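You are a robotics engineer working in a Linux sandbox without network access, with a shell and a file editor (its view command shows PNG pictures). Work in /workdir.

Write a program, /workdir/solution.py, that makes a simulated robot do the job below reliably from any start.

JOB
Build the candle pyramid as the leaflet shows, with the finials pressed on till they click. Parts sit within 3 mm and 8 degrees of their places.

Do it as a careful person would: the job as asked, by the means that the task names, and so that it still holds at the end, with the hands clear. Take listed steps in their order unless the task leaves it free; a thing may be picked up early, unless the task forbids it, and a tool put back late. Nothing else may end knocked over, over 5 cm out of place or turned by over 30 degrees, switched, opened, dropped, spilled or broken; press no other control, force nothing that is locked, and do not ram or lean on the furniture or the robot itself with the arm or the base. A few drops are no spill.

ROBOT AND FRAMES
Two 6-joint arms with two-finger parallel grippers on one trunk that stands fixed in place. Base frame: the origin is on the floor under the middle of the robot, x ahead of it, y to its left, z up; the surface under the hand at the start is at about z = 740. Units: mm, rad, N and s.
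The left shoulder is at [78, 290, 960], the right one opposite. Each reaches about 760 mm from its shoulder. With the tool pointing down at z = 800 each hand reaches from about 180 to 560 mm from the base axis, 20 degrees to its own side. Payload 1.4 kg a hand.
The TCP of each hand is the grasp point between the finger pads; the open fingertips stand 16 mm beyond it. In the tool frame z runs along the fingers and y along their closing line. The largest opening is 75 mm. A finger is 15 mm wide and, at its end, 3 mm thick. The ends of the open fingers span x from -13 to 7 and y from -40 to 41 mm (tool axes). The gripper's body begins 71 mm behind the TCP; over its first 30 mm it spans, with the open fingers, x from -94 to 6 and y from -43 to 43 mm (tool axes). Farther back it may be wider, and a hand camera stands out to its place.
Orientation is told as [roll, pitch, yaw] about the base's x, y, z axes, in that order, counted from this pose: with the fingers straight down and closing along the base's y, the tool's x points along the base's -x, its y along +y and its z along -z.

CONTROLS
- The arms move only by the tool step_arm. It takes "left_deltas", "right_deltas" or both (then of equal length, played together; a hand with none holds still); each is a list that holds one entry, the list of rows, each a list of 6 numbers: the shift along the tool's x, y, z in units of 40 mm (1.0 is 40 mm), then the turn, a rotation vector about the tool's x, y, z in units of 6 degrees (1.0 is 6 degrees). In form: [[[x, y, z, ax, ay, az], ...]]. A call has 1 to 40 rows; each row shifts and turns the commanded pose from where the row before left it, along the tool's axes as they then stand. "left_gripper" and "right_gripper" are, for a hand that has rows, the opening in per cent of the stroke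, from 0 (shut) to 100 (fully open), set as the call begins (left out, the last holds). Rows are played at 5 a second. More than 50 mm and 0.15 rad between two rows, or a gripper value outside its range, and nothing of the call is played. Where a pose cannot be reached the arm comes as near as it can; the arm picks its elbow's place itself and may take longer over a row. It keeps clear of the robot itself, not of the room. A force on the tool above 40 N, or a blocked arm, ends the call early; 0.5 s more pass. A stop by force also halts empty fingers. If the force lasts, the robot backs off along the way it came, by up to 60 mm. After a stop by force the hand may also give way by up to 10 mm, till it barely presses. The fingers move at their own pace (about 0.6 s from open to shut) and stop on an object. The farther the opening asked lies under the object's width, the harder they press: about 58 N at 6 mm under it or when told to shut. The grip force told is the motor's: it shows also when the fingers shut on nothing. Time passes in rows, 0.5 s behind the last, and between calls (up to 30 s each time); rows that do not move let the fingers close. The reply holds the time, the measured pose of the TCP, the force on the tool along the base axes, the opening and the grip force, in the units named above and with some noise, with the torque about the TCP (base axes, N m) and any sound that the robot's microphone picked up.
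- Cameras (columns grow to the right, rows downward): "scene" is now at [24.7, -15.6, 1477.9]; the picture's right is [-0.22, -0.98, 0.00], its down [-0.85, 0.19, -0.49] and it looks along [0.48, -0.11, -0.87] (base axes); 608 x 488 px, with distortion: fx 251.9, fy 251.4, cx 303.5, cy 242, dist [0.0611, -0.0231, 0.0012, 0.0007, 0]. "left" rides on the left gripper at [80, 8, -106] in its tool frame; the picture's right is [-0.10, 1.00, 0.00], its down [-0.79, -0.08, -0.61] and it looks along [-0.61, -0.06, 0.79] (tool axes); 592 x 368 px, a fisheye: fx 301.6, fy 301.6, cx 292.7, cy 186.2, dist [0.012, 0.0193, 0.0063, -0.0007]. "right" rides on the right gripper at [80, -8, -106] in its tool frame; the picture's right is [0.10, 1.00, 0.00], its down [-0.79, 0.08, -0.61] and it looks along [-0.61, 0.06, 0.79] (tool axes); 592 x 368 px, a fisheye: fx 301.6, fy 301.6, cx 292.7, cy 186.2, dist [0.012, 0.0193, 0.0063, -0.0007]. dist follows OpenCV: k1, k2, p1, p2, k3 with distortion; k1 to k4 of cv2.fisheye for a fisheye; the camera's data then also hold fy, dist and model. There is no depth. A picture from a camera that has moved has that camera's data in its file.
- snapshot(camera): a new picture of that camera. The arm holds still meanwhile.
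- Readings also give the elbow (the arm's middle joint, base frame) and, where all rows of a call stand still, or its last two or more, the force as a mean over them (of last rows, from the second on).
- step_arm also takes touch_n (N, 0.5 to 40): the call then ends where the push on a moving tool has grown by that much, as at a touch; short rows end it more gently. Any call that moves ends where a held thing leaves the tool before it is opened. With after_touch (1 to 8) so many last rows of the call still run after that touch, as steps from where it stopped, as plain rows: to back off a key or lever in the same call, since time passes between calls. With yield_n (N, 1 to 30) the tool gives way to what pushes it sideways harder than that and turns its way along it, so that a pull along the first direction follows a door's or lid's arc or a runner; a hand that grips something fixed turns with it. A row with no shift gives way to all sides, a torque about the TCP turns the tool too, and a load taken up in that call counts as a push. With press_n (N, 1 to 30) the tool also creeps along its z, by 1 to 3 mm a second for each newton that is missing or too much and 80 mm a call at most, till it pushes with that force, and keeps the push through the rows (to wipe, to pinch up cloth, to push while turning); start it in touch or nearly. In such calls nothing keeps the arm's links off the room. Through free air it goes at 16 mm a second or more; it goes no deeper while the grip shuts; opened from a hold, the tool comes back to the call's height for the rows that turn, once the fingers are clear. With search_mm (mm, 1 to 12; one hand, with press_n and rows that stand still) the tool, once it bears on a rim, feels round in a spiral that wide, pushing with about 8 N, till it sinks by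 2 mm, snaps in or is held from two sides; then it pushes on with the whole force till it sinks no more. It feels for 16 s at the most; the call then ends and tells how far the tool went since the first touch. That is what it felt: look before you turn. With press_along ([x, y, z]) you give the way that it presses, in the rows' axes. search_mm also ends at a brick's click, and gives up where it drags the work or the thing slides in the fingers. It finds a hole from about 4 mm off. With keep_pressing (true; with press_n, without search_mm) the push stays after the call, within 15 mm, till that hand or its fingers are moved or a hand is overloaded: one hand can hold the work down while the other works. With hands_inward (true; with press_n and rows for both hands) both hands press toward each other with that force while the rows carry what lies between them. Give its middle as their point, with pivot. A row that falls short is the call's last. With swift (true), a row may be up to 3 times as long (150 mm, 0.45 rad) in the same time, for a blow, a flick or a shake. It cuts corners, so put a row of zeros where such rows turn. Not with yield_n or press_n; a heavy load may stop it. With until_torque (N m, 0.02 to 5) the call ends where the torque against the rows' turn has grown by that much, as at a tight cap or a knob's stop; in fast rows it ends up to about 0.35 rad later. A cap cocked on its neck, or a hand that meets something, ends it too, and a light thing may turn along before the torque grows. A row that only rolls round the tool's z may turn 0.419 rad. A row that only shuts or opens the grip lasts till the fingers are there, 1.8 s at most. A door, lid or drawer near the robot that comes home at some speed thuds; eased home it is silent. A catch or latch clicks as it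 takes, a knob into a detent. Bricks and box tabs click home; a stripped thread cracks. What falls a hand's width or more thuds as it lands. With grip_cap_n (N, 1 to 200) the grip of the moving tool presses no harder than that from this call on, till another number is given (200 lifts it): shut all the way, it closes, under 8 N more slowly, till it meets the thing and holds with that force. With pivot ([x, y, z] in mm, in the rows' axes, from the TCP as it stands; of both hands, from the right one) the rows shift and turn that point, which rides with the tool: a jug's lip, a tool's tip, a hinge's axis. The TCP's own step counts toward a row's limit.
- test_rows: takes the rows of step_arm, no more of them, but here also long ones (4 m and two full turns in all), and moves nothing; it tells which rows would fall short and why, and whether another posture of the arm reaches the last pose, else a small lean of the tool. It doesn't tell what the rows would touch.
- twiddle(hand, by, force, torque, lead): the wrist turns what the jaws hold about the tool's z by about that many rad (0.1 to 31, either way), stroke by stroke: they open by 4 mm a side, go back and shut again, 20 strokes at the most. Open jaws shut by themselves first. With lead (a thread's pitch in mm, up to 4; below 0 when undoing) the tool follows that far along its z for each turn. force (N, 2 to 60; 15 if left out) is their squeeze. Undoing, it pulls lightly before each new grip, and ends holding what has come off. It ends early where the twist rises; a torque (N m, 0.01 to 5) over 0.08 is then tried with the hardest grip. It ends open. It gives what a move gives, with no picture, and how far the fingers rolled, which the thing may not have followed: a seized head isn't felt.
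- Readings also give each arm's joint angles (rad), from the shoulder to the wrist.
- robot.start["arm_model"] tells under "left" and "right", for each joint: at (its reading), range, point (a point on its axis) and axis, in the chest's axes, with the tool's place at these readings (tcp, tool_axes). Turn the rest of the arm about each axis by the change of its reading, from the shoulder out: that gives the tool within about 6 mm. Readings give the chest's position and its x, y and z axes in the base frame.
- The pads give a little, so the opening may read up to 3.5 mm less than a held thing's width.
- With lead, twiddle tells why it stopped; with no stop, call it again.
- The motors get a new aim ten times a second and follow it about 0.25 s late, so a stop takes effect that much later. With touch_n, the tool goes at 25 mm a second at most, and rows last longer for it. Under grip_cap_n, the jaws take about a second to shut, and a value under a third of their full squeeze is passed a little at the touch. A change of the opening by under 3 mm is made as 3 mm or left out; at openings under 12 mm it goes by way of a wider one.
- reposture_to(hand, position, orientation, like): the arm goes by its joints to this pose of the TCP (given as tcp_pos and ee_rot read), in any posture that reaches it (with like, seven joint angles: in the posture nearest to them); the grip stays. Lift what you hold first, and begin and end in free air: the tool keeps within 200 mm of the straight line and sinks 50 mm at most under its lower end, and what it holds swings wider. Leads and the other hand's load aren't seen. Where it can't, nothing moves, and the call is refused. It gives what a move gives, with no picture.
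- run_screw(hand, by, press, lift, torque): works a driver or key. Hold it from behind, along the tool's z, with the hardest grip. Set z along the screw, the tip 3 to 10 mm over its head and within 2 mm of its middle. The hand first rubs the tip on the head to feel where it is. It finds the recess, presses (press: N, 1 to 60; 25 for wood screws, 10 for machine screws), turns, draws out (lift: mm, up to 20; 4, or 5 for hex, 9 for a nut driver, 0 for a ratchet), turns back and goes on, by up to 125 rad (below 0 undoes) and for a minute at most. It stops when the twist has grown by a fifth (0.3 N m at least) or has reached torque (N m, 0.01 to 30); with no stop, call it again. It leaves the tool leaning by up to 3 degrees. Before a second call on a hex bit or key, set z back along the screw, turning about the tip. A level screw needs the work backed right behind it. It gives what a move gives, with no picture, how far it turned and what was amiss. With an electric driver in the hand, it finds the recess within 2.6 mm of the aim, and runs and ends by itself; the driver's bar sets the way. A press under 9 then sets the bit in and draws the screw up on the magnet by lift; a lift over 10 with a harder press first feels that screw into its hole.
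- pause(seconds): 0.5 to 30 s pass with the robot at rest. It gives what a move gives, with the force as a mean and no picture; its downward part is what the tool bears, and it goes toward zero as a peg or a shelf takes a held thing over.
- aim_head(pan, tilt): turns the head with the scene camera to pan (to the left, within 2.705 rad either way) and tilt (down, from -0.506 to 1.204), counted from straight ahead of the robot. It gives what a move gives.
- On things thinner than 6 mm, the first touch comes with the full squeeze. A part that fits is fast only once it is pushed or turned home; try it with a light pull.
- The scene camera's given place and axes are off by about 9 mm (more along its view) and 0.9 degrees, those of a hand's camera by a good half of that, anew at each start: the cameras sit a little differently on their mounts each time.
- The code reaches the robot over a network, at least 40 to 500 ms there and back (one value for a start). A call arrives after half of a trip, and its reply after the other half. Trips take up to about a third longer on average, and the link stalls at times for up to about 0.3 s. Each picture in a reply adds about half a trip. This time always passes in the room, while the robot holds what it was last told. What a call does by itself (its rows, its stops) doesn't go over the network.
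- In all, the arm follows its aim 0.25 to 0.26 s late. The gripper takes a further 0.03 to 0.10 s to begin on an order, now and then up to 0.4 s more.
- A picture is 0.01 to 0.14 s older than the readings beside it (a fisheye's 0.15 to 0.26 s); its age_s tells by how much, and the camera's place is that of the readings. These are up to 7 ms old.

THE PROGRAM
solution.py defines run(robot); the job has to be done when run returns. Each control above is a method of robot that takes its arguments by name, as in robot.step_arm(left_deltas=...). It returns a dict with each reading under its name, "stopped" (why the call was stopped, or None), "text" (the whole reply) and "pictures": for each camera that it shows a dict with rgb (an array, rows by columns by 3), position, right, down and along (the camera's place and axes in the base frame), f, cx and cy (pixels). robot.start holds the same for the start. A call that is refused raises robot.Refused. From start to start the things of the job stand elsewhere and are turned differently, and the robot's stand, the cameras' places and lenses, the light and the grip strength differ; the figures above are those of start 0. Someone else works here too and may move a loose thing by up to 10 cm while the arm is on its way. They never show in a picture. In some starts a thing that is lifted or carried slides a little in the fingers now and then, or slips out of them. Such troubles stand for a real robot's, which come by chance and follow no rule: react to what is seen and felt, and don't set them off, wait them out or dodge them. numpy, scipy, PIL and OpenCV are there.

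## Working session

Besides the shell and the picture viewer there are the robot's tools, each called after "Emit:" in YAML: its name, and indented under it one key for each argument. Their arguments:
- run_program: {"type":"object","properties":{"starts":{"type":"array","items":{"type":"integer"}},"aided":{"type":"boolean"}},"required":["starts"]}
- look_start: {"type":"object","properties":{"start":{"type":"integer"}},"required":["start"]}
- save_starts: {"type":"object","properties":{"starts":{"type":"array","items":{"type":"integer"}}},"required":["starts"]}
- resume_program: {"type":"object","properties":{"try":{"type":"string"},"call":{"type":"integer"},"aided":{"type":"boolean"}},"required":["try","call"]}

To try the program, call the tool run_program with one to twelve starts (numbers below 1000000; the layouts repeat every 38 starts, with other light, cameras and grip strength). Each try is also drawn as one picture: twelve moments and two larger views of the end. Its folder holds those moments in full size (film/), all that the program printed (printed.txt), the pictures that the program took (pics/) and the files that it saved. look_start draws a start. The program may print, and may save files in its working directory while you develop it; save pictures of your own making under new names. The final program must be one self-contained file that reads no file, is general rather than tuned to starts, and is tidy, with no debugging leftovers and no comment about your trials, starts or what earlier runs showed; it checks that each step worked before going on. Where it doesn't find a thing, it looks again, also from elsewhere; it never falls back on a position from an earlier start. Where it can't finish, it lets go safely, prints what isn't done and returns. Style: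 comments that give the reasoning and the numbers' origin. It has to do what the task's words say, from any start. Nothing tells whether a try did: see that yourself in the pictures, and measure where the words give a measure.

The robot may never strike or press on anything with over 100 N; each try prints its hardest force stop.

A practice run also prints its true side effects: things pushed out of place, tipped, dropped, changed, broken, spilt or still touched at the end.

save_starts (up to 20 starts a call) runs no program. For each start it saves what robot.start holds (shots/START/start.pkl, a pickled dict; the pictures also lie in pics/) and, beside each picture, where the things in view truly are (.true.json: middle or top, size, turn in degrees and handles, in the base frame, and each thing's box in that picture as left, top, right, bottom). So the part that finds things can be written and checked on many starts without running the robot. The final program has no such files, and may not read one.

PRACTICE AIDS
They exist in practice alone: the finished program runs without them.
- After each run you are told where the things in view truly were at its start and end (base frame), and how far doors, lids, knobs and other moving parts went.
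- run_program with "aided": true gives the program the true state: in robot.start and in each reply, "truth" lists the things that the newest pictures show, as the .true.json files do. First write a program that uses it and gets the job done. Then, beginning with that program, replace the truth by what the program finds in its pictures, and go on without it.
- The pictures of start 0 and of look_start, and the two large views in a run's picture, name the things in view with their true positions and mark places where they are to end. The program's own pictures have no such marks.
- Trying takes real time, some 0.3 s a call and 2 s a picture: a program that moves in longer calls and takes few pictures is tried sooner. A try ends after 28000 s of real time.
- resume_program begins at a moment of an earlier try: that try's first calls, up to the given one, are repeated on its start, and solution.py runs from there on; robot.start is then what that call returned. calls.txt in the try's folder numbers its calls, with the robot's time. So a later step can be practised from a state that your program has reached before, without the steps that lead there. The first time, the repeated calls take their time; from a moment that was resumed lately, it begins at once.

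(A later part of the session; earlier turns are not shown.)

View /workdir/tmp/a.png

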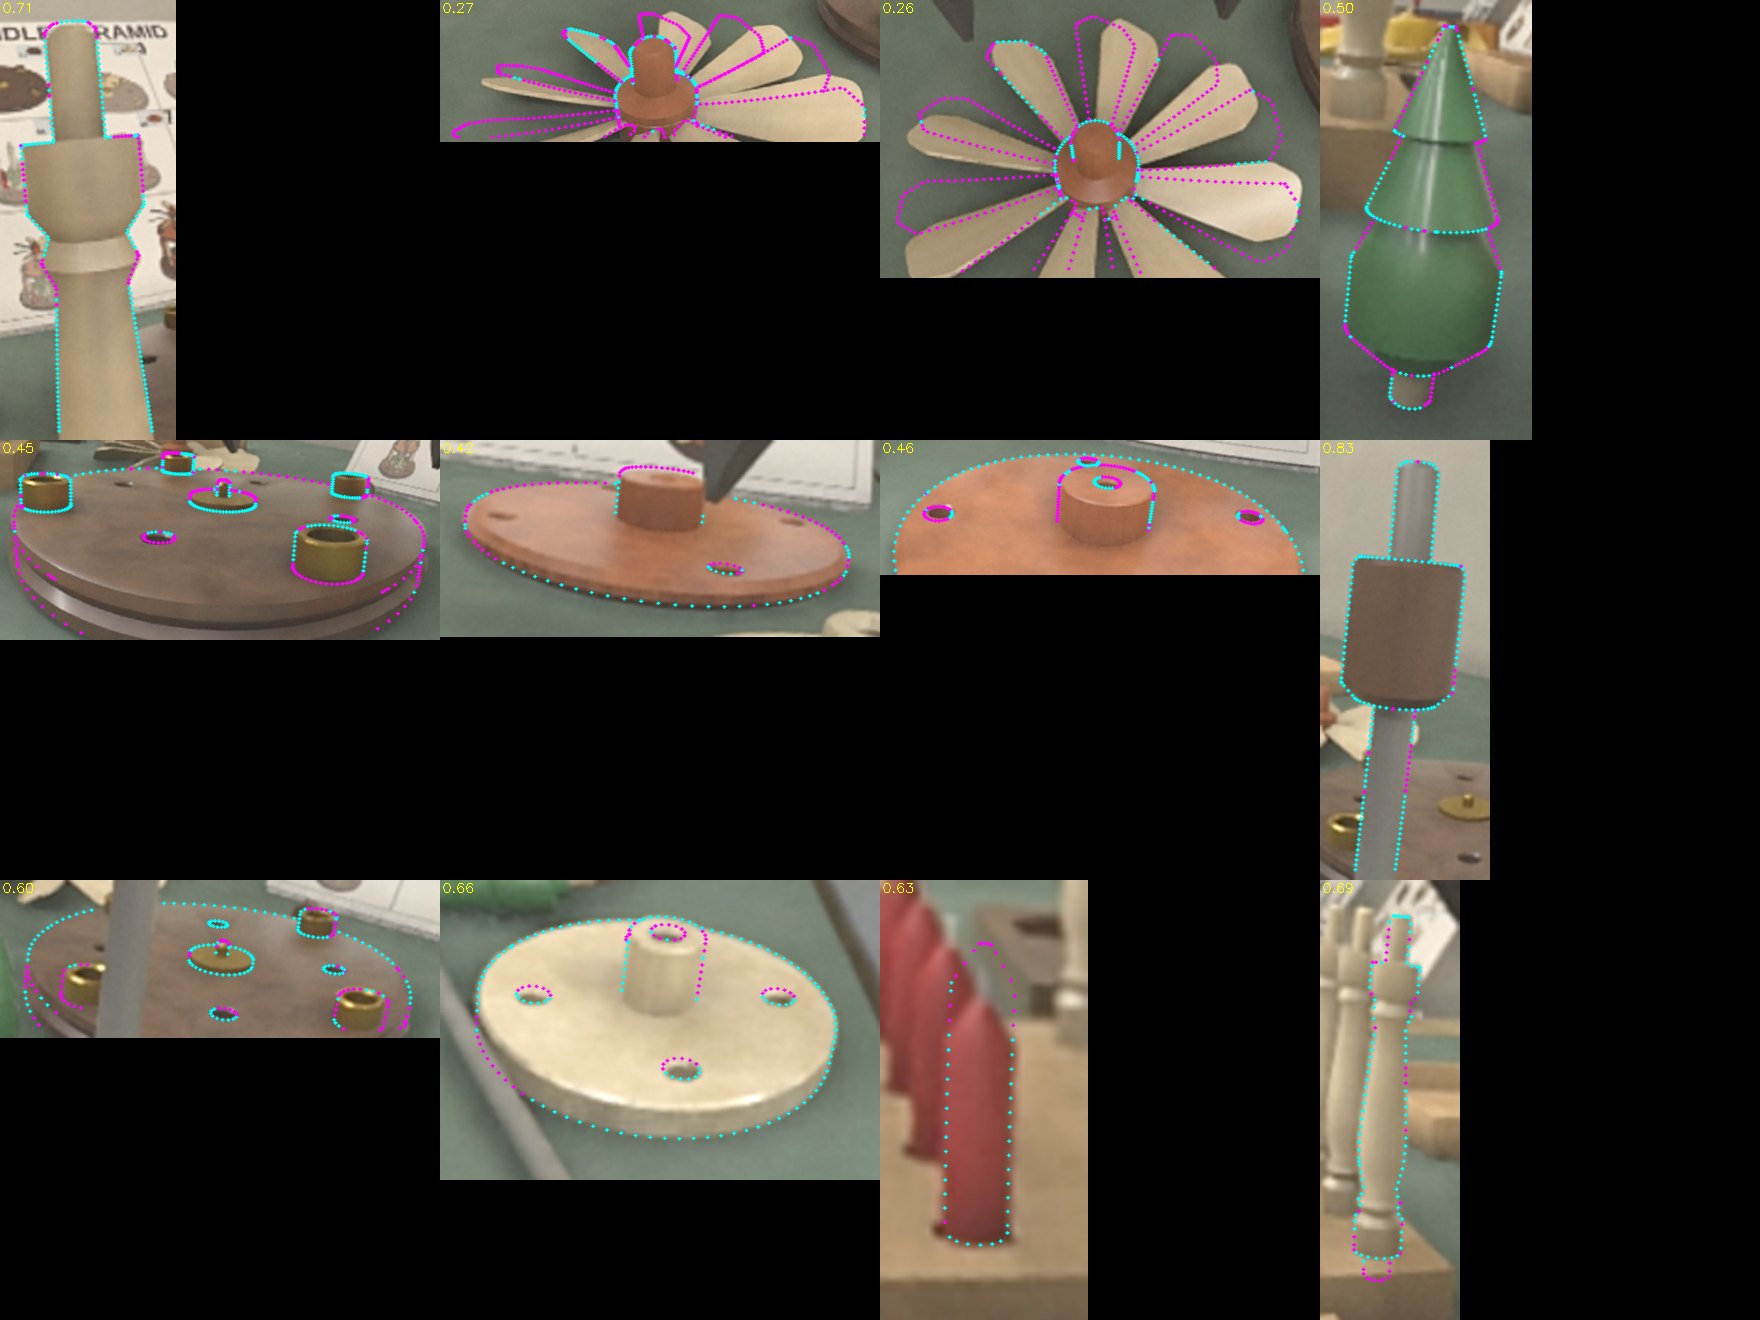

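```bash
cd /workdir && ls && ls src && wc -l src/* *.py && cat src/p1_frames.py src/p2_shapes.py
```

```text
a1.py
a2.py
a3.py
a4.py
a4b.py
a5.py
a6.py
cam.py
d2.py
dev.py
exp.py
kin.py
kin_test.py
lay.py
mock.py
pics
runs
shots
solution.py
src
start0
t1.py
tmp
xlib.py
xlib2.py
p1_frames.py
p2_shapes.py
p3_vision.py
  140 src/p1_frames.py
  223 src/p2_shapes.py
  235 src/p3_vision.py
    8 a1.py
   46 a2.py
   30 a3.py
   50 a4.py
   51 a4b.py
   17 a5.py
    8 a6.py
   28 cam.py
   30 d2.py
   40 dev.py
   21 exp.py
   39 kin.py
   15 kin_test.py
   16 lay.py
   20 mock.py
  166 solution.py
    6 t1.py
   53 xlib.py
   53 xlib2.py
 1295 total
"""Builds the candle pyramid in the order of its leaflet.

The arms are soft and their readings are off by degrees, while the fits leave about a
millimetre. So the program first calibrates each arm on the pyramid's base, keeps a model
of every part, and lines each part up with its seat by fitting both outlines in the
pictures of the hands. Lengths are in mm and angles in rad, unless a name says degrees.
"""
import itertools

import cv2
import numpy as np
from scipy import ndimage
from scipy.optimize import least_squares
from scipy.spatial import ConvexHull, cKDTree
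from scipy.spatial.transform import Rotation

TABLE = 740.0
UP = np.array([0.0, 0.0, 1.0])
DEG = np.pi / 180


class Trouble(Exception):
    """A step did not work; the text says what was seen or felt."""


# ---------------------------------------------------------------- frames

def frame(position=(0, 0, 0), rotation=np.eye(3)):
    pose = np.eye(4)
    pose[:3, :3], pose[:3, 3] = rotation, position
    return pose


def turn(vector):
    return cv2.Rodrigues(np.array(vector, float))[0]


def turn_x(angle):
    return turn([angle, 0, 0])


def turn_y(angle):
    return turn([0, angle, 0])


def turn_z(angle):
    return turn([0, 0, angle])


def turn_vector(rotation):
    return Rotation.from_matrix(rotation).as_rotvec()


def turn_between(a, b):
    """The shortest turn that takes direction a to direction b."""
    axis = np.cross(a, b)
    sine = np.linalg.norm(axis)
    return turn(axis / (sine + 1e-12) * np.arctan2(sine, a @ b))


def twist(vector):
    return frame(vector[:3], turn(vector[3:]))


def twist_of(pose):
    return np.r_[pose[:3, 3], turn_vector(pose[:3, :3])]


def inverse(pose):
    return frame(-pose[:3, 3] @ pose[:3, :3], pose[:3, :3].T)


def moved(pose, points):
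    return points @ pose[:3, :3].T + pose[:3, 3]


def shifted(pose, shift):
    return frame(pose[:3, 3] + shift, pose[:3, :3])


def adjoint(pose):
    """Takes a small twist from a pose's own axes to those that the pose is given in."""
    rotation = pose[:3, :3]
    return np.block([[rotation, np.cross(pose[:3, 3], rotation.T).T], [np.zeros((3, 3)), rotation]])


def unit(vectors):
    return vectors / (np.linalg.norm(vectors, axis=-1, keepdims=True) + 1e-12)


def level(angle):
    """The level direction (or directions) of that bearing."""
    return np.stack([np.cos(angle), np.sin(angle), 0 * angle], -1)


def bearing(vector):
    return np.arctan2(vector[1], vector[0])


def wrapped(angle, period=2 * np.pi):
    return (angle + period / 2) % period - period / 2


def tilt_of(pose):
    return np.arccos(np.clip(pose[2, 2], -1, 1))


def attitude(heading, lean):
    """Tool axes with a level closing line and the fingers leaning toward the heading."""
    return turn_z(heading) @ turn_y(-lean) @ np.diag([-1.0, 1.0, -1.0])


class Node:
    """A pose within its parent's, with the slack (one sigma, parent's axes) that a look may take up."""

    def __init__(self, local, slack, parent=None):
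        self.local, self.slack, self.parent = local, np.array(slack, float), parent

    @property
    def pose(self):
        return self.local if self.parent is None else self.parent.pose @ self.local

    @property
    def place(self):
        return self.pose[:3, 3].copy()

    def chain(self):
        return [self] + (self.parent.chain() if self.parent else [])

    def hang(self, parent, pose, slack):
        self.parent, self.slack = parent, np.array(slack, float)
        self.local = pose if parent is None else inverse(parent.pose) @ pose

    def adjust(self, step):
        self.local = frame(self.local[:3, 3] + step[:3], turn(step[3:]) @ self.local[:3, :3])

    def slack_frame(self):
        return frame(self.place, self.parent.pose[:3, :3] if self.parent else np.eye(3))


# ---------------------------------------------------------------- shapes

# Each colour as log(red / green), log(blue / green) and log(brightness), counted from the
# bench's green, then the spread of each. They were sampled on the parts in pictures.
COLOURS = {
    "bench": (0.0, 0.0, -0.1, 0.07, 0.07, 0.5),
    "maple": (0.31, -0.12, 0.45, 0.07, 0.10, 0.35),
    "beech": (0.46, -0.20, 0.30, 0.07, 0.10, 0.40),
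    "cherry": (0.82, -0.26, 0.10, 0.14, 0.14, 0.40),
    "walnut": (0.55, -0.08, -0.35, 0.14, 0.10, 0.35),
    "red": (1.45, 0.10, -0.30, 0.35, 0.18, 0.45),
    "fir": (-0.36, -0.40, -0.35, 0.20, 0.16, 0.50),
    "brass": (0.48, -0.95, -0.15, 0.14, 0.35, 0.60),
    "steel": (0.27, 0.08, 0.00, 0.08, 0.10, 0.60),
    "hand": (0.25, 0.10, -0.80, 0.08, 0.10, 0.45),
}
COLOUR_NAMES = list(COLOURS)


class Lathe:
    """A turned solid, upright at (x, y), from its profile of (height, radius) pairs."""

    def __init__(self, colour, profile, at=(0, 0)):
        self.colour, self.at = colour, np.array([at[0], at[1], 0.0])
        closed = np.array([(profile[0][0], 0)] + profile + [(profile[-1][0], 0)], float)
        self.z, self.r = closed.T
        self.rise, self.flare = np.diff(self.z), np.diff(self.r)
        self.walls = np.flatnonzero(self.rise > 0)

    def outline(self, eye, spacing):
        """Points of the outline as seen from the eye, with tangents and outward directions."""
        eye = eye - self.at
        normals = unit(np.c_[self.rise, -self.flare])
        for i in self.walls:
            # Rays graze a cone where cos(angle from the eye) = its radius at eye level / distance.
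            cosine = (self.r[i] + self.flare[i] / self.rise[i] * (eye[2] - self.z[i])) / np.hypot(*eye[:2])
            count = round(np.hypot(self.rise[i], self.flare[i]) / spacing)
            if abs(cosine) < 1 and count:
                share = (np.arange(count)[:, None] + 0.5) / count
                for out in level(bearing(eye) + np.arccos(cosine) * np.array([-1, 1])):
                    along = out * self.flare[i] + UP * self.rise[i]
                    yield self.at + out * self.r[i] + UP * self.z[i] + share * along, along, out
        for i in range(1, len(self.z) - 1):
            below, above = normals[i - 1], normals[i]
            if below[0] * above[1] - below[1] * above[0] > 0.05:
                out = ring_directions(self.r[i], spacing)
                points = out * self.r[i] + UP * self.z[i]
                sight = np.c_[((eye - points) * out).sum(1), eye[2] - points[:, 2]]
                rim = (sight @ below) * (sight @ above) < 0
                mean = below + above
                yield self.at + points[rim], np.cross(UP, out[rim]), out[rim] * mean[0] + UP * mean[1]

    def hides(self, points, eye, margin):
        """Which of the points lie behind or in the solid, grown by the margin."""
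        i = self.walls
        start, ray = (points - self.at)[:, None], (eye - points)[:, None] + 1e-9
        pad = max(margin, -0.05)
        ends = np.stack([self.z[i] - pad - start[..., 2], self.z[i + 1] + pad - start[..., 2]]) / ray[..., 2]
        first, last = np.maximum(ends.min(0), 0), np.minimum(ends.max(0), 1)
        slope = self.flare[i] / self.rise[i]
        radius, growth = self.r[i] + margin + slope * (start[..., 2] - self.z[i]), slope * ray[..., 2]
        a = (ray[..., :2] ** 2).sum(-1) - growth ** 2
        b = (start * ray)[..., :2].sum(-1) - radius * growth
        t = np.stack([first, last, np.clip(-b / (a + 1e-9), first, last)])
        widest = np.maximum(self.r[i], self.r[i + 1]) + margin
        off_axis = np.hypot(start[..., 0] + t * ray[..., 0], start[..., 1] + t * ray[..., 1])
        return ((off_axis < np.minimum(radius + t * growth, widest)).any(0) & (first < last)).any(1)

    def distance(self, points):
        i = self.walls
        points = points - self.at
        out = np.hypot(points[:, :1], points[:, 1:2]) - np.maximum(self.r[i], self.r[i + 1])
        beyond = np.maximum(self.z[i] - points[:, 2:], points[:, 2:] - self.z[i + 1])
        return np.where((out > 0) & (beyond > 0), np.hypot(out, beyond), np.maximum(out, beyond)).min(1)

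    def skin(self, spacing):
        heights = np.unique(np.r_[self.z, np.arange(self.z[0], self.z[-1], spacing)])
        rings = list(zip(self.z, self.r)) + list(zip(heights, np.interp(heights, self.z, self.r)))
        rings += [(self.z[0], r) for r in np.arange(spacing, self.r[1], spacing)]
        return self.at + np.vstack([ring_directions(r, spacing, 6) * r + UP * z for z, r in set(rings)])


def ring_directions(radius, spacing, fewest=14):
    count = int(np.clip(2 * np.pi * radius / spacing, fewest, 90))
    return level(np.arange(count) * 2 * np.pi / count)


class Block:
    """The convex solid around some corners."""

    def __init__(self, colour, corners):
        self.colour, self.corners = colour, np.array(corners, float)
        hull = ConvexHull(self.corners)
        self.normals, self.offsets, self.faces = hull.equations[:, :3], hull.equations[:, 3], hull.simplices
        self.edges = np.array([(f, g, *np.delete(self.faces[f], k))
                               for f, around in enumerate(hull.neighbors) for k, g in enumerate(around) if f < g])

    def outline(self, eye, spacing):
        facing = self.normals @ eye + self.offsets > 0
        for f, g, a, b in self.edges[facing[self.edges[:, 0]] != facing[self.edges[:, 1]]]:
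            along = self.corners[b] - self.corners[a]
            count = round(np.linalg.norm(along) / spacing / 2)
            share = (np.arange(count)[:, None] + 0.5) / max(count, 1)
            yield self.corners[a] + share * along, along, self.normals[f] + self.normals[g]

    def hides(self, points, eye, margin):
        height = points @ self.normals.T + self.offsets - margin
        rate = (eye - points) @ self.normals.T + 1e-12
        first = np.where(rate < 0, -height / rate, 0).max(1).clip(0)
        return first < np.where(rate > 0, -height / rate, 1).min(1).clip(None, 1)

    def distance(self, points):
        return (points @ self.normals.T + self.offsets).max(1)

    def skin(self, spacing):
        points = []
        for a, b, c in self.corners[self.faces]:
            n = int(2 * max(np.linalg.norm([b - a, c - a], axis=1)) / spacing) + 1
            points += [a + (b - a) * i / n + (c - a) * j / n for i in range(n + 1) for j in range(n + 1 - i)]
        points = np.array(points)
        return np.r_[self.corners, points[np.unique(points // spacing, axis=0, return_index=True)[1]]]


def box(colour, xs, ys, zs):
    return Block(colour, list(itertools.product(xs, ys, zs)))


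class Hole:
    """The mouth of a hole in a level face of the given colour."""

    def __init__(self, colour, centre, radius):
        self.colour, self.centre, self.radius = colour, np.array(centre, float), radius

    def outline(self, eye, spacing):
        if unit(eye - self.centre)[2] > 0.25:
            out = ring_directions(self.radius, spacing)
            yield self.centre + out * self.radius, np.cross(UP, out), -out


class Shape:
    """Solids and holes in a part's own frame: the origin under its foot, z along its axis."""

    def __init__(self, name, solids, holes=()):
        self.name, self.solids, self.holes = name, solids, list(holes)
        self.skin = np.vstack([solid.skin(9.0) for solid in solids])
        self.height = self.skin[:, 2].max()
        self.radius = np.hypot(*self.skin[:, :2].T).max()
        self.middle = (self.skin.min(0) + self.skin.max(0)) / 2
        self.reach = np.linalg.norm(self.skin - self.middle, axis=1).max()

    def outline(self, eye, spacing):
        """Rows of point, tangent, outward direction and the number of the colour inside."""
        rows = [np.zeros((0, 10))]
        for piece in self.solids + self.holes:
            for vectors in piece.outline(eye, spacing):
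                colour = np.full((len(vectors[0]), 1), COLOUR_NAMES.index(piece.colour))
                rows.append(np.hstack([*np.broadcast_arrays(*vectors), colour]))
        rows = np.vstack(rows)
        return rows[~self.hides(rows[:, :3], eye, -0.3)]

    def hides(self, points, eye, margin):
        return np.any([solid.hides(points, eye, margin) for solid in self.solids], axis=0)

    def distance(self, points):
        return np.min([solid.distance(points) for solid in self.solids], axis=0)


def four(radius, degrees, height=0.0):
    return level((degrees + 90 * np.arange(4)) * DEG) * radius + UP * height


def vane(angle):
    outline = [(17, 3.5), (76, 17), (85, 9)]
    corners = np.array([(x, side * y, z) for x, y in outline for side in (-1, 1) for z in (-1, 1)])
    return Block("maple", moved(frame(UP * 14, turn_z(angle) @ turn_x(30 * DEG)), corners))


# The parts were measured in close pictures and with the gripper.
PILLAR_HOLES, CUPS, TREE_HOLES = four(58, 45, 20), four(82, 0, 31), four(30, 0, 9)
BASE = Shape("base", [Lathe("walnut", [(0, 95), (8, 95), (11, 92), (14, 95), (18, 95), (20, 93)]),
                      Lathe("brass", [(20, 16), (23, 16), (23, 3), (30, 3), (31, 2)])]
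             + [Lathe("brass", [(20, 10.7), (30.5, 10.7), (31, 10.2)], cup) for cup in CUPS],
             [Hole("walnut", hole, 5.5) for hole in PILLAR_HOLES] + [Hole("brass", cup - UP, 7.5) for cup in CUPS])
TURNTABLE = Shape("turntable", [Lathe("maple", [(0, 43), (8, 43), (9, 42), (9, 9), (26.3, 9), (27, 8.3)])],
                  [Hole("maple", hole, 4.0) for hole in [*TREE_HOLES, UP * 27]])
CROWN = Shape("crown", [Lathe("cherry", [(0, 68), (2, 70), (6, 70), (8, 68), (8, 16), (24, 16), (25, 15)])],
              [Hole("cherry", hole, 5.0) for hole in four(58, 45, 8)] + [Hole("cherry", UP * 25, 4.4)])
WHEEL = Shape("vane wheel", [Lathe("cherry", [(0, 17), (22, 17), (27, 9), (42, 9), (46, 5.5)])]
              + [vane(36 * DEG * k) for k in range(10)])
PILLAR = Shape("pillar", [Lathe("maple", [
    (0, 4), (1, 5), (11, 5), (11, 9), (24, 9), (27.5, 6.5), (31, 8), (35, 6), (46, 8.4), (55, 8.8), (79, 7.2),
    (98.5, 5.6), (102.5, 7.5), (106.5, 6), (110.5, 9), (121, 9), (121, 4), (138, 4), (139, 3)])])
CANDLE = Shape("candle", [Lathe("red", [(0, 6.3), (1, 7), (57, 7), (66, 1.5)])])
TREE = Shape("tree", [Lathe("maple", [(0, 2.4), (0.7, 3), (7, 3)]), Lathe("fir", [
    (7, 5), (12, 10.5), (22, 10.5), (29, 7.3), (29.5, 9), (40, 5), (40.5, 6.2), (55, 0.8)])])
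FINIAL = Shape("finial", [Lathe("walnut", [(0, 9), (11.5, 9), (14.5, 5.5), (18, 7), (22, 8), (27, 5.8), (33, 1)])])
SHAFT = Shape("fan shaft", [Lathe("steel", [(0, 2.3), (0.8, 3), (128, 3)]),
                            Lathe("walnut", [(128, 6), (130, 8), (147.3, 8), (148, 7.3)]),
                            Lathe("steel", [(148, 3), (161.2, 3), (162, 2.3)])])


def finger(side):
    """A finger with its pad at y = 0: a wedge to the tip, and the web behind it."""
    wedge = [(6, 0, 16), (-6, 0, 16), (6, 3, 16), (-6, 3, 16), (8, 0, -60), (8, 22, -58), (-45, 0, -28),
             (-45, 14, -28), (-45, 0, -64), (-45, 22, -64)]
    web = wedge[6:] + [(-93, 0, -49), (-93, 14, -49), (-94, 0, -68), (-94, 22, -68)]
    return [Block("hand", np.array(corners) * [1, side, 1]) for corners in (wedge, web)]


FINGERS = [Shape("finger", finger(side)) for side in (-1, 1)]
PALM = Shape("palm", [box("hand", (-97, 8), (-44, 44), (-90, -60))])


class Thing(Node):
    def __init__(self, shape, local, slack, parent=None):
        super().__init__(local, slack, parent)
        self.shape = shape

    @property
    def middle(self):
        return moved(self.pose, self.shape.middle)
```

```bash
cd /workdir && cat src/p3_vision.py d2.py t1.py
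```

```text
# ---------------------------------------------------------------- pictures

def sample(image, pixels):
    """The image between its pixels, at an array of (column, row) pairs with three axes."""
    return cv2.remap(image, pixels.astype(np.float32), None, cv2.INTER_CUBIC, borderMode=cv2.BORDER_REPLICATE)


class View(Node):
    """One picture, as a node at its camera."""

    def __init__(self, picture, local, slack, parent=None):
        super().__init__(local, slack, parent)
        self.rgb = np.asarray(picture["rgb"], np.uint8)
        self.size = np.array(self.rgb.shape[1::-1])
        self.focal = np.array([picture["f"], picture.get("fy", picture["f"])])
        self.centre = np.array([picture["cx"], picture["cy"]])
        self.lens, self.fisheye = picture["dist"], picture["model"] == "fisheye"
        self.bench = np.zeros(3)

    def pixels(self, points):
        """Where points, given in the camera's frame, are in the picture."""
        k = self.lens
        if self.fisheye:
            off_axis = np.hypot(points[..., 0], points[..., 1]) + 1e-9
            angle = np.arctan2(off_axis, points[..., 2]).clip(None, 1.6)
            u = angle ** 2
            flat = points[..., :2] * (angle * np.polyval([*k[::-1], 1], u) / off_axis)[..., None]
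        else:
            x, y = np.moveaxis(points[..., :2] / points[..., 2:].clip(1), -1, 0)
            u = (x * x + y * y).clip(None, 3.5)
            gain = np.polyval([k[4], k[1], k[0], 1], u)
            flat = np.stack([x * gain + 2 * k[2] * x * y + k[3] * (u + 2 * x * x),
                             y * gain + 2 * k[3] * x * y + k[2] * (u + 2 * y * y)], -1)
        return flat * self.focal + self.centre

    def project(self, points):
        return self.pixels(moved(inverse(self.pose), points))

    def shows(self, pixels, border=3):
        return ((pixels > border) & (pixels < self.size - 1 - border)).all(-1)

    def tints(self):
        red, green, blue = cv2.split(cv2.GaussianBlur(self.rgb.astype(np.float32), (0, 0), 0.8) + 3)
        return np.log(cv2.merge([red / green, blue / green, (red + green + blue) / 3]))

    def balance(self, bench):
        """Finds the bench's tint in this picture, starting from the one that is given."""
        tints = self.tints()[::4, ::4].reshape(-1, 3)
        self.bench = np.array(bench)
        for width in (0.10, 0.06, 0.04):
            near = np.linalg.norm(tints[:, :2] - self.bench[:2], axis=1) < width
            if near.mean() > 0.02:
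                self.bench = np.r_[np.median(tints[near, :2], 0), np.percentile(tints[near, 2], 70)]

    def likeness(self, colour, tints=None):
        """How well each pixel goes with the colour, from 0 to 1."""
        model = np.float32(COLOURS[colour])
        off = ((self.tints() if tints is None else tints) - np.float32(self.bench) - model[:3]) / model[3:]
        return 1 / (1 + ((off * off).sum(-1) / 6) ** 3)

    def contrast(self):
        """Brightness and two colour differences, since shading changes the latter less."""
        mix = np.float32([[1 / 3, 1 / 3, 1 / 3], [1, -1, 0], [0.35, 0.35, -0.7]])
        return cv2.GaussianBlur(cv2.transform(self.rgb.astype(np.float32), mix), (0, 0), 0.6)


class Fit:
    """Lays a shape's outline over the edges in a picture.

    It leaves the pose in the camera's frame, the information matrix of that pose, and the
    quality: about the share of the outline that has an edge with the right colour inside.
    """
    EDGE_NOISE = 0.7    # px; well over one edge's scatter, as neighbouring points err alike
    FEWEST = 12

    def __init__(self, view, shape, guess, covariance, screens):
        self.view, self.shape, self.guess, self.pose, self.screens = view, shape, guess, guess, screens
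        self.contrast, self.tints = view.contrast(), view.tints()
        self.covariance = covariance + 1e-10 * np.eye(6)
        self.information, self.pull = np.zeros((6, 6)), np.zeros(6)
        self.quality = self.edges = self.filled = 0.0
        if self.draw() and self.search(1.0) > 6 and self.draw():
            self.search(0.25)
        for reach in (3.0, 2.0, 1.5):
            if not self.draw():
                return
            self.refine(reach)

    def draw(self):
        """Works out the visible outline in pixels and how a twist of the shape moves it."""
        view, pose = self.view, self.pose
        spacing = 2.5 * np.linalg.norm(moved(pose, self.shape.middle)) / view.focal[0]
        rows = self.shape.outline(inverse(pose)[:3, 3], spacing)
        whole = max(len(rows), 1)
        rows = rows[view.shows(view.pixels(moved(pose, rows[:, :3])))]
        for shape, into in self.screens:
            rows = rows[~shape.hides(moved(into @ pose, rows[:, :3]), into[:3, 3], 1.0)]
        self.count, self.share = len(rows), len(rows) / whole
        points = rows[:, :3]
        self.pixels = view.pixels(moved(pose, points))
        by_shift = (view.pixels(moved(pose, points[:, None] + 0.01 * np.eye(3))) - self.pixels[:, None]) / 0.01
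        by_shift = by_shift.transpose(0, 2, 1)
        self.flow = np.concatenate([by_shift, np.cross(points[:, None], by_shift)], -1)
        along, out = (np.einsum("nij,nj->ni", by_shift, rows[:, k:k + 3]) for k in (3, 6))
        across = unit(along[:, ::-1] * [1, -1])
        self.normals = across * np.sign((across * out).sum(1, keepdims=True))
        # Spinning a turned part about its own axis leaves its outline where it is.
        self.flow[np.abs(np.cross(points, rows[:, 6:9])[:, 2]) < 1e-6, :, 5] *= len(self.shape.holes) > 0
        self.colours = rows[:, 9].astype(int)
        return self.count >= self.FEWEST

    def search(self, scale):
        """Tries many poses, ever closer around the best ones; returns how far in px it looked."""
        pick = slice(None, None, self.count // 160 + 1)
        pixels, normals, colours = self.pixels[pick], self.normals[pick], self.colours[pick]
        root = np.linalg.cholesky(self.covariance) * scale
        flow = self.flow[pick] @ root
        spread, axes = np.linalg.eigh(np.einsum("nij,nik->jk", flow, flow) / len(flow))
        spread, flow = np.sqrt(spread.clip(1e-9)), np.float32(flow @ axes)
        if spread.max() < 0.6:
            return 0
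        low = np.maximum(pixels.min(0) - 4 * spread.max() - 8, 0).astype(int)
        high = np.minimum(pixels.max(0) + 4 * spread.max() + 8, self.view.size).astype(int)
        window = np.s_[low[1]:high[1], low[0]:high[0]]
        contrast = self.contrast[window]
        dx, dy = (cv2.Sobel(contrast, -1, *order, scale=1 / 8) for order in ((1, 0), (0, 1)))
        edges = [self.strength(np.linalg.norm(dx * np.float32(x) + dy * np.float32(y), axis=2), contrast[..., 0])
                 for x, y, _ in level(np.arange(8) * np.pi / 8)]
        edges = [np.maximum(edge - 0.6 * edges[k - 4], 0) for k, edge in enumerate(edges)]
        kinds, kind = np.unique(colours, return_inverse=True)
        fills = [self.view.likeness(COLOUR_NAMES[k], self.tints[window]) for k in kinds]
        slant = np.round(bearing(normals.T) * 8 / np.pi).astype(int) % 8
        random = np.random.default_rng(0)
        best, blur, width = np.zeros((1, 6)), np.clip(spread.max() / 3, 1, 8), np.full(6, 1.4)
        while blur > 0.6:
            size = np.ones((int(blur) // 2 * 2 + 1,) * 2)
            maps = np.stack([cv2.GaussianBlur(cv2.dilate(edge, size), (0, 0), 0.7 * blur) for edge in edges]
                            + [cv2.GaussianBlur(fill, (0, 0), 0.7 * blur) for fill in fills])

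            def read(layer, at):
                at = np.clip(at + np.float32(0.5 - low), 0, np.float32(high - low - 1)).astype(np.int32)
                return maps[layer, at[..., 1], at[..., 0]].mean(1)

            for _ in range(2):
                tries = np.r_[best, best[random.integers(len(best), size=600)] + random.normal(size=(600, 6)) * width]
                at = np.float32(pixels) + (flow @ np.float32(tries.T)).transpose(2, 0, 1)
                step = np.float32(normals * (1 + 0.6 * blur))
                score = read(slant, at) + 0.8 * read(8 + kind, at - step) - 0.5 * read(8 + kind, at + step)
                best = tries[np.argsort(0.004 * (tries ** 2).sum(1) - score)[:8]]
                width = np.minimum(0.7 * blur / spread, 0.5)
            blur /= 1.8
        self.pose = self.pose @ twist(root @ axes @ (best[0] * (spread > 0.3)))
        return spread.max()

    @staticmethod
    def strength(slope, brightness):
        """From 0 to 1; half at a step per px of about three times the grain."""
        ratio = (slope / (1.5 + 0.03 * brightness)) ** 2
        return ratio / (1 + ratio)

    def refine(self, reach):
        """One robust least-squares step toward the nearest clear edges within the reach (px)."""
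        offsets = np.arange(-4.5, 4.6, 0.5)
        spots = self.pixels[:, None] + offsets[:, None] * self.normals[:, None]
        sideways = (self.normals[:, ::-1] * [1, -1])[:, None]
        strips = np.mean([sample(self.contrast, spots + sideways * s) for s in (-0.9, 0, 0.9)], 0)
        slope = np.linalg.norm(strips[:, 2:] - strips[:, :-2], axis=2)
        before, here, after, offsets = slope[:, :-2], slope[:, 1:-1], slope[:, 2:], offsets[2:-2]
        merit = here * ((here >= before) & (here > after)) * np.exp(-(offsets / reach) ** 2 / 2)
        peak = np.arange(self.count), merit.argmax(1)
        bend = np.minimum(before + after - 2 * here, -1e-6)
        self.gaps = offsets[peak[1]] + ((before - after) / bend)[peak].clip(-1, 1) / 4
        inside = sample(self.tints, (self.pixels + (self.gaps[:, None].clip(-1, 1) - 1.8) * self.normals)[:, None])[:, 0]
        fill = np.zeros(self.count)
        for k in np.unique(self.colours):
            fill[self.colours == k] = self.view.likeness(COLOUR_NAMES[k], inside[self.colours == k])
        clear = self.strength(here[peak], strips[:, 9, 0]) * (merit[peak] > 0)
        # A seventh unknown lets the whole outline swell, as blur and gloss make it do.
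        rates = np.c_[np.einsum("ni,nij->nj", self.normals, self.flow), np.ones(self.count)]
        prior = np.zeros((7, 7))
        prior[:6, :6], prior[6, 6] = np.linalg.inv(self.covariance), 1 / 0.3 ** 2
        drift, step = np.r_[twist_of(inverse(self.guess) @ self.pose), 0], np.zeros(7)
        for _ in range(4):
            self.weights = clear * (0.3 + 0.7 * fill) / (1 + ((self.gaps - rates @ step) / (0.4 * reach)) ** 4)
            weighted = rates.T * self.weights / self.EDGE_NOISE ** 2
            step = np.linalg.solve(weighted @ rates + prior, weighted @ self.gaps - prior @ drift)
        normal, pull = weighted @ rates, weighted @ (self.gaps - rates[:, :6] @ step[:6])
        swell = normal[:6, 6] / (normal[6, 6] + prior[6, 6])
        self.information, self.pull = normal[:6, :6] - np.outer(swell, normal[6, :6]), pull[:6] - swell * pull[6]
        self.pose = self.pose @ twist(step[:6])
        close = clear / (1 + (self.gaps - rates @ step) ** 4)
        self.edges, self.filled = close.mean(), fill.mean()
        self.quality = (close * (0.25 + 0.75 * fill)).mean()


def screens_of(view, thing, others):
    """Those of the others that may hide some of the thing, each with the camera's pose in its frame."""
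    eye, sight = view.place, thing.middle - view.place
    screens = []
    for other in others:
        middle = other.middle - eye
        share = np.clip(middle @ sight / (sight @ sight), 0, 1)
        if other is not thing and np.linalg.norm(middle - share * sight) < other.shape.reach + share * thing.shape.reach:
            screens.append((other.shape, inverse(other.pose) @ view.pose))
    return screens


GOOD = 0.42


def measure(pairs, others):
    """Fits each (view, thing) pair in turn and lets all nodes that they hang on take up the misfit.

    This is a Kalman filter over the nodes' slack. It returns the fits; poor ones change nothing.
    """
    nodes = list(dict.fromkeys(node for view, thing in pairs for node in view.chain() + thing.chain()))
    covariance = np.diag(np.concatenate([node.slack for node in nodes]) ** 2)
    fits = []
    for view, thing in pairs:
        into = inverse(thing.pose)
        rates = np.hstack([adjoint(into @ node.slack_frame()) * ((node in thing.chain()) - (node in view.chain()))
                           for node in nodes])
        spread = rates @ covariance @ rates.T
        fit = Fit(view, thing.shape, inverse(into @ view.pose), spread, screens_of(view, thing, others))
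        fits.append(fit)
        if fit.quality > GOOD:
            gain = covariance @ rates.T @ np.linalg.inv(np.eye(6) + fit.information @ spread)
            steps = gain @ (fit.information @ twist_of(inverse(fit.guess) @ fit.pose) + fit.pull)
            covariance = covariance - gain @ fit.information @ rates @ covariance
            covariance = (covariance + covariance.T) / 2
            for node, step in zip(nodes, steps.reshape(-1, 6)):
                node.adjust(step)
    return fits


import os; os.environ['OMP_NUM_THREADS']='1'; os.environ['OPENBLAS_NUM_THREADS']='1'
import glob,pickle,time,json,sys
import dev as D
from dev import sheet
for f in sorted(glob.glob('/workdir/src/p[1-3]*.py')): exec(compile(open(f).read(),f,'exec'))
def overlay(view,fits,zoom=3,size=None,pad=12):
    px=np.vstack([f.pixels for f in fits]+[np.zeros((0,2))])
    if not len(px): px=np.array([[0,0],view.size])
    lo=np.maximum(px.min(0)-pad,0).astype(int); hi=np.minimum(px.max(0)+pad,view.size).astype(int)
    if size: zoom=size/(hi-lo).max()
    im=(np.clip((view.rgb[lo[1]:hi[1],lo[0]:hi[0]]/255.)**.75*1.15,0,1)*255).astype(np.uint8)
    im=cv2.resize(im,None,fx=zoom,fy=zoom,interpolation=cv2.INTER_CUBIC)
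    for f in fits:
        W=getattr(f,'weights',None)
        if W is None or len(W)!=len(f.pixels): W=np.zeros(len(f.pixels))
        for p,w in zip(f.pixels,W):
            cv2.circle(im,tuple(int(v) for v in((p-lo+.5)*zoom-.5)*16),20,(0,255,255) if w>.4 else (255,0,255),-1,cv2.LINE_AA,4)
    if view.fisheye: im=im[::-1,::-1].copy()
    cv2.putText(im,' '.join('%.2f'%f.quality for f in fits),(2,12),0,.45,(255,255,0))
    return im
KIND={'base':BASE,'turntable':TURNTABLE,'crown':CROWN,'wheel':WHEEL,'pillar':PILLAR,'candle':CANDLE,'tree':TREE,'shaft':SHAFT}
def things_of(truth): return [Thing(KIND[t['name'].split()[-1]],frame(t['centre'][:2]+t['foot_top_z'][:1],turn_z(t['yaw']*DEG)),[1,1,.5,.005,.005,.05]) for t in truth if t['tilt']<5 and t['name'].split()[-1] in KIND]
def views_of(run,calf):
    log,cs=D.load(run); cal=pickle.load(open(f'/workdir/tmp/cal_start{calf}.pkl','rb')); out=[]
    for c in cs:
        if c.h=='scene': continue
        D.set_true(c,cal); arm=Node(frame(*D.true_tool(c.h,c.q,cal[c.h])),[3,3,3,.01,.01,.01])
        v=View(log[c.i][2]['pictures'][c.h],inverse(arm.pose)@frame(c.p,c.R),[0]*6,arm); v.balance([-.22,-.15,4.5]); v.truth=c.truth; v.h=c.h; v.open=c.r[c.h+'_opening']
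        v.hand=[Thing(s,frame([0,k*v.open/2,0]),[0]*6,arm) for s,k in zip(FINGERS+[PALM],(-1,1,0))]; out.append(v)
    return out
from d2 import *
V=views_of('016_start10',10); ims=[]
for k,sh,P in((0,PILLAR,(312,133)),(1,WHEEL,0),(2,WHEEL,0),(3,TREE,(320,10)),(4,BASE,0),(5,CROWN,0),(6,CROWN,0),(7,SHAFT,0),(7,BASE,0),(10,TURNTABLE,0),(7,CANDLE,(258,181)),(7,PILLAR,(312,133))):
    v=V[k]; T=things_of(v.truth); t=min([t for t in T if t.shape is sh],key=lambda t:np.linalg.norm(t.place[:2]-P)); t0=time.time()
    f=measure([(v,t)],T+v.hand); print(k,sh.name,v.bench,f[0].count,'%.2f %.2f t%.2f'%(f[0].edges,f[0].filled,time.time()-t0)); ims.append(overlay(v,f,size=440))
sheet(ims,'a',4)
```

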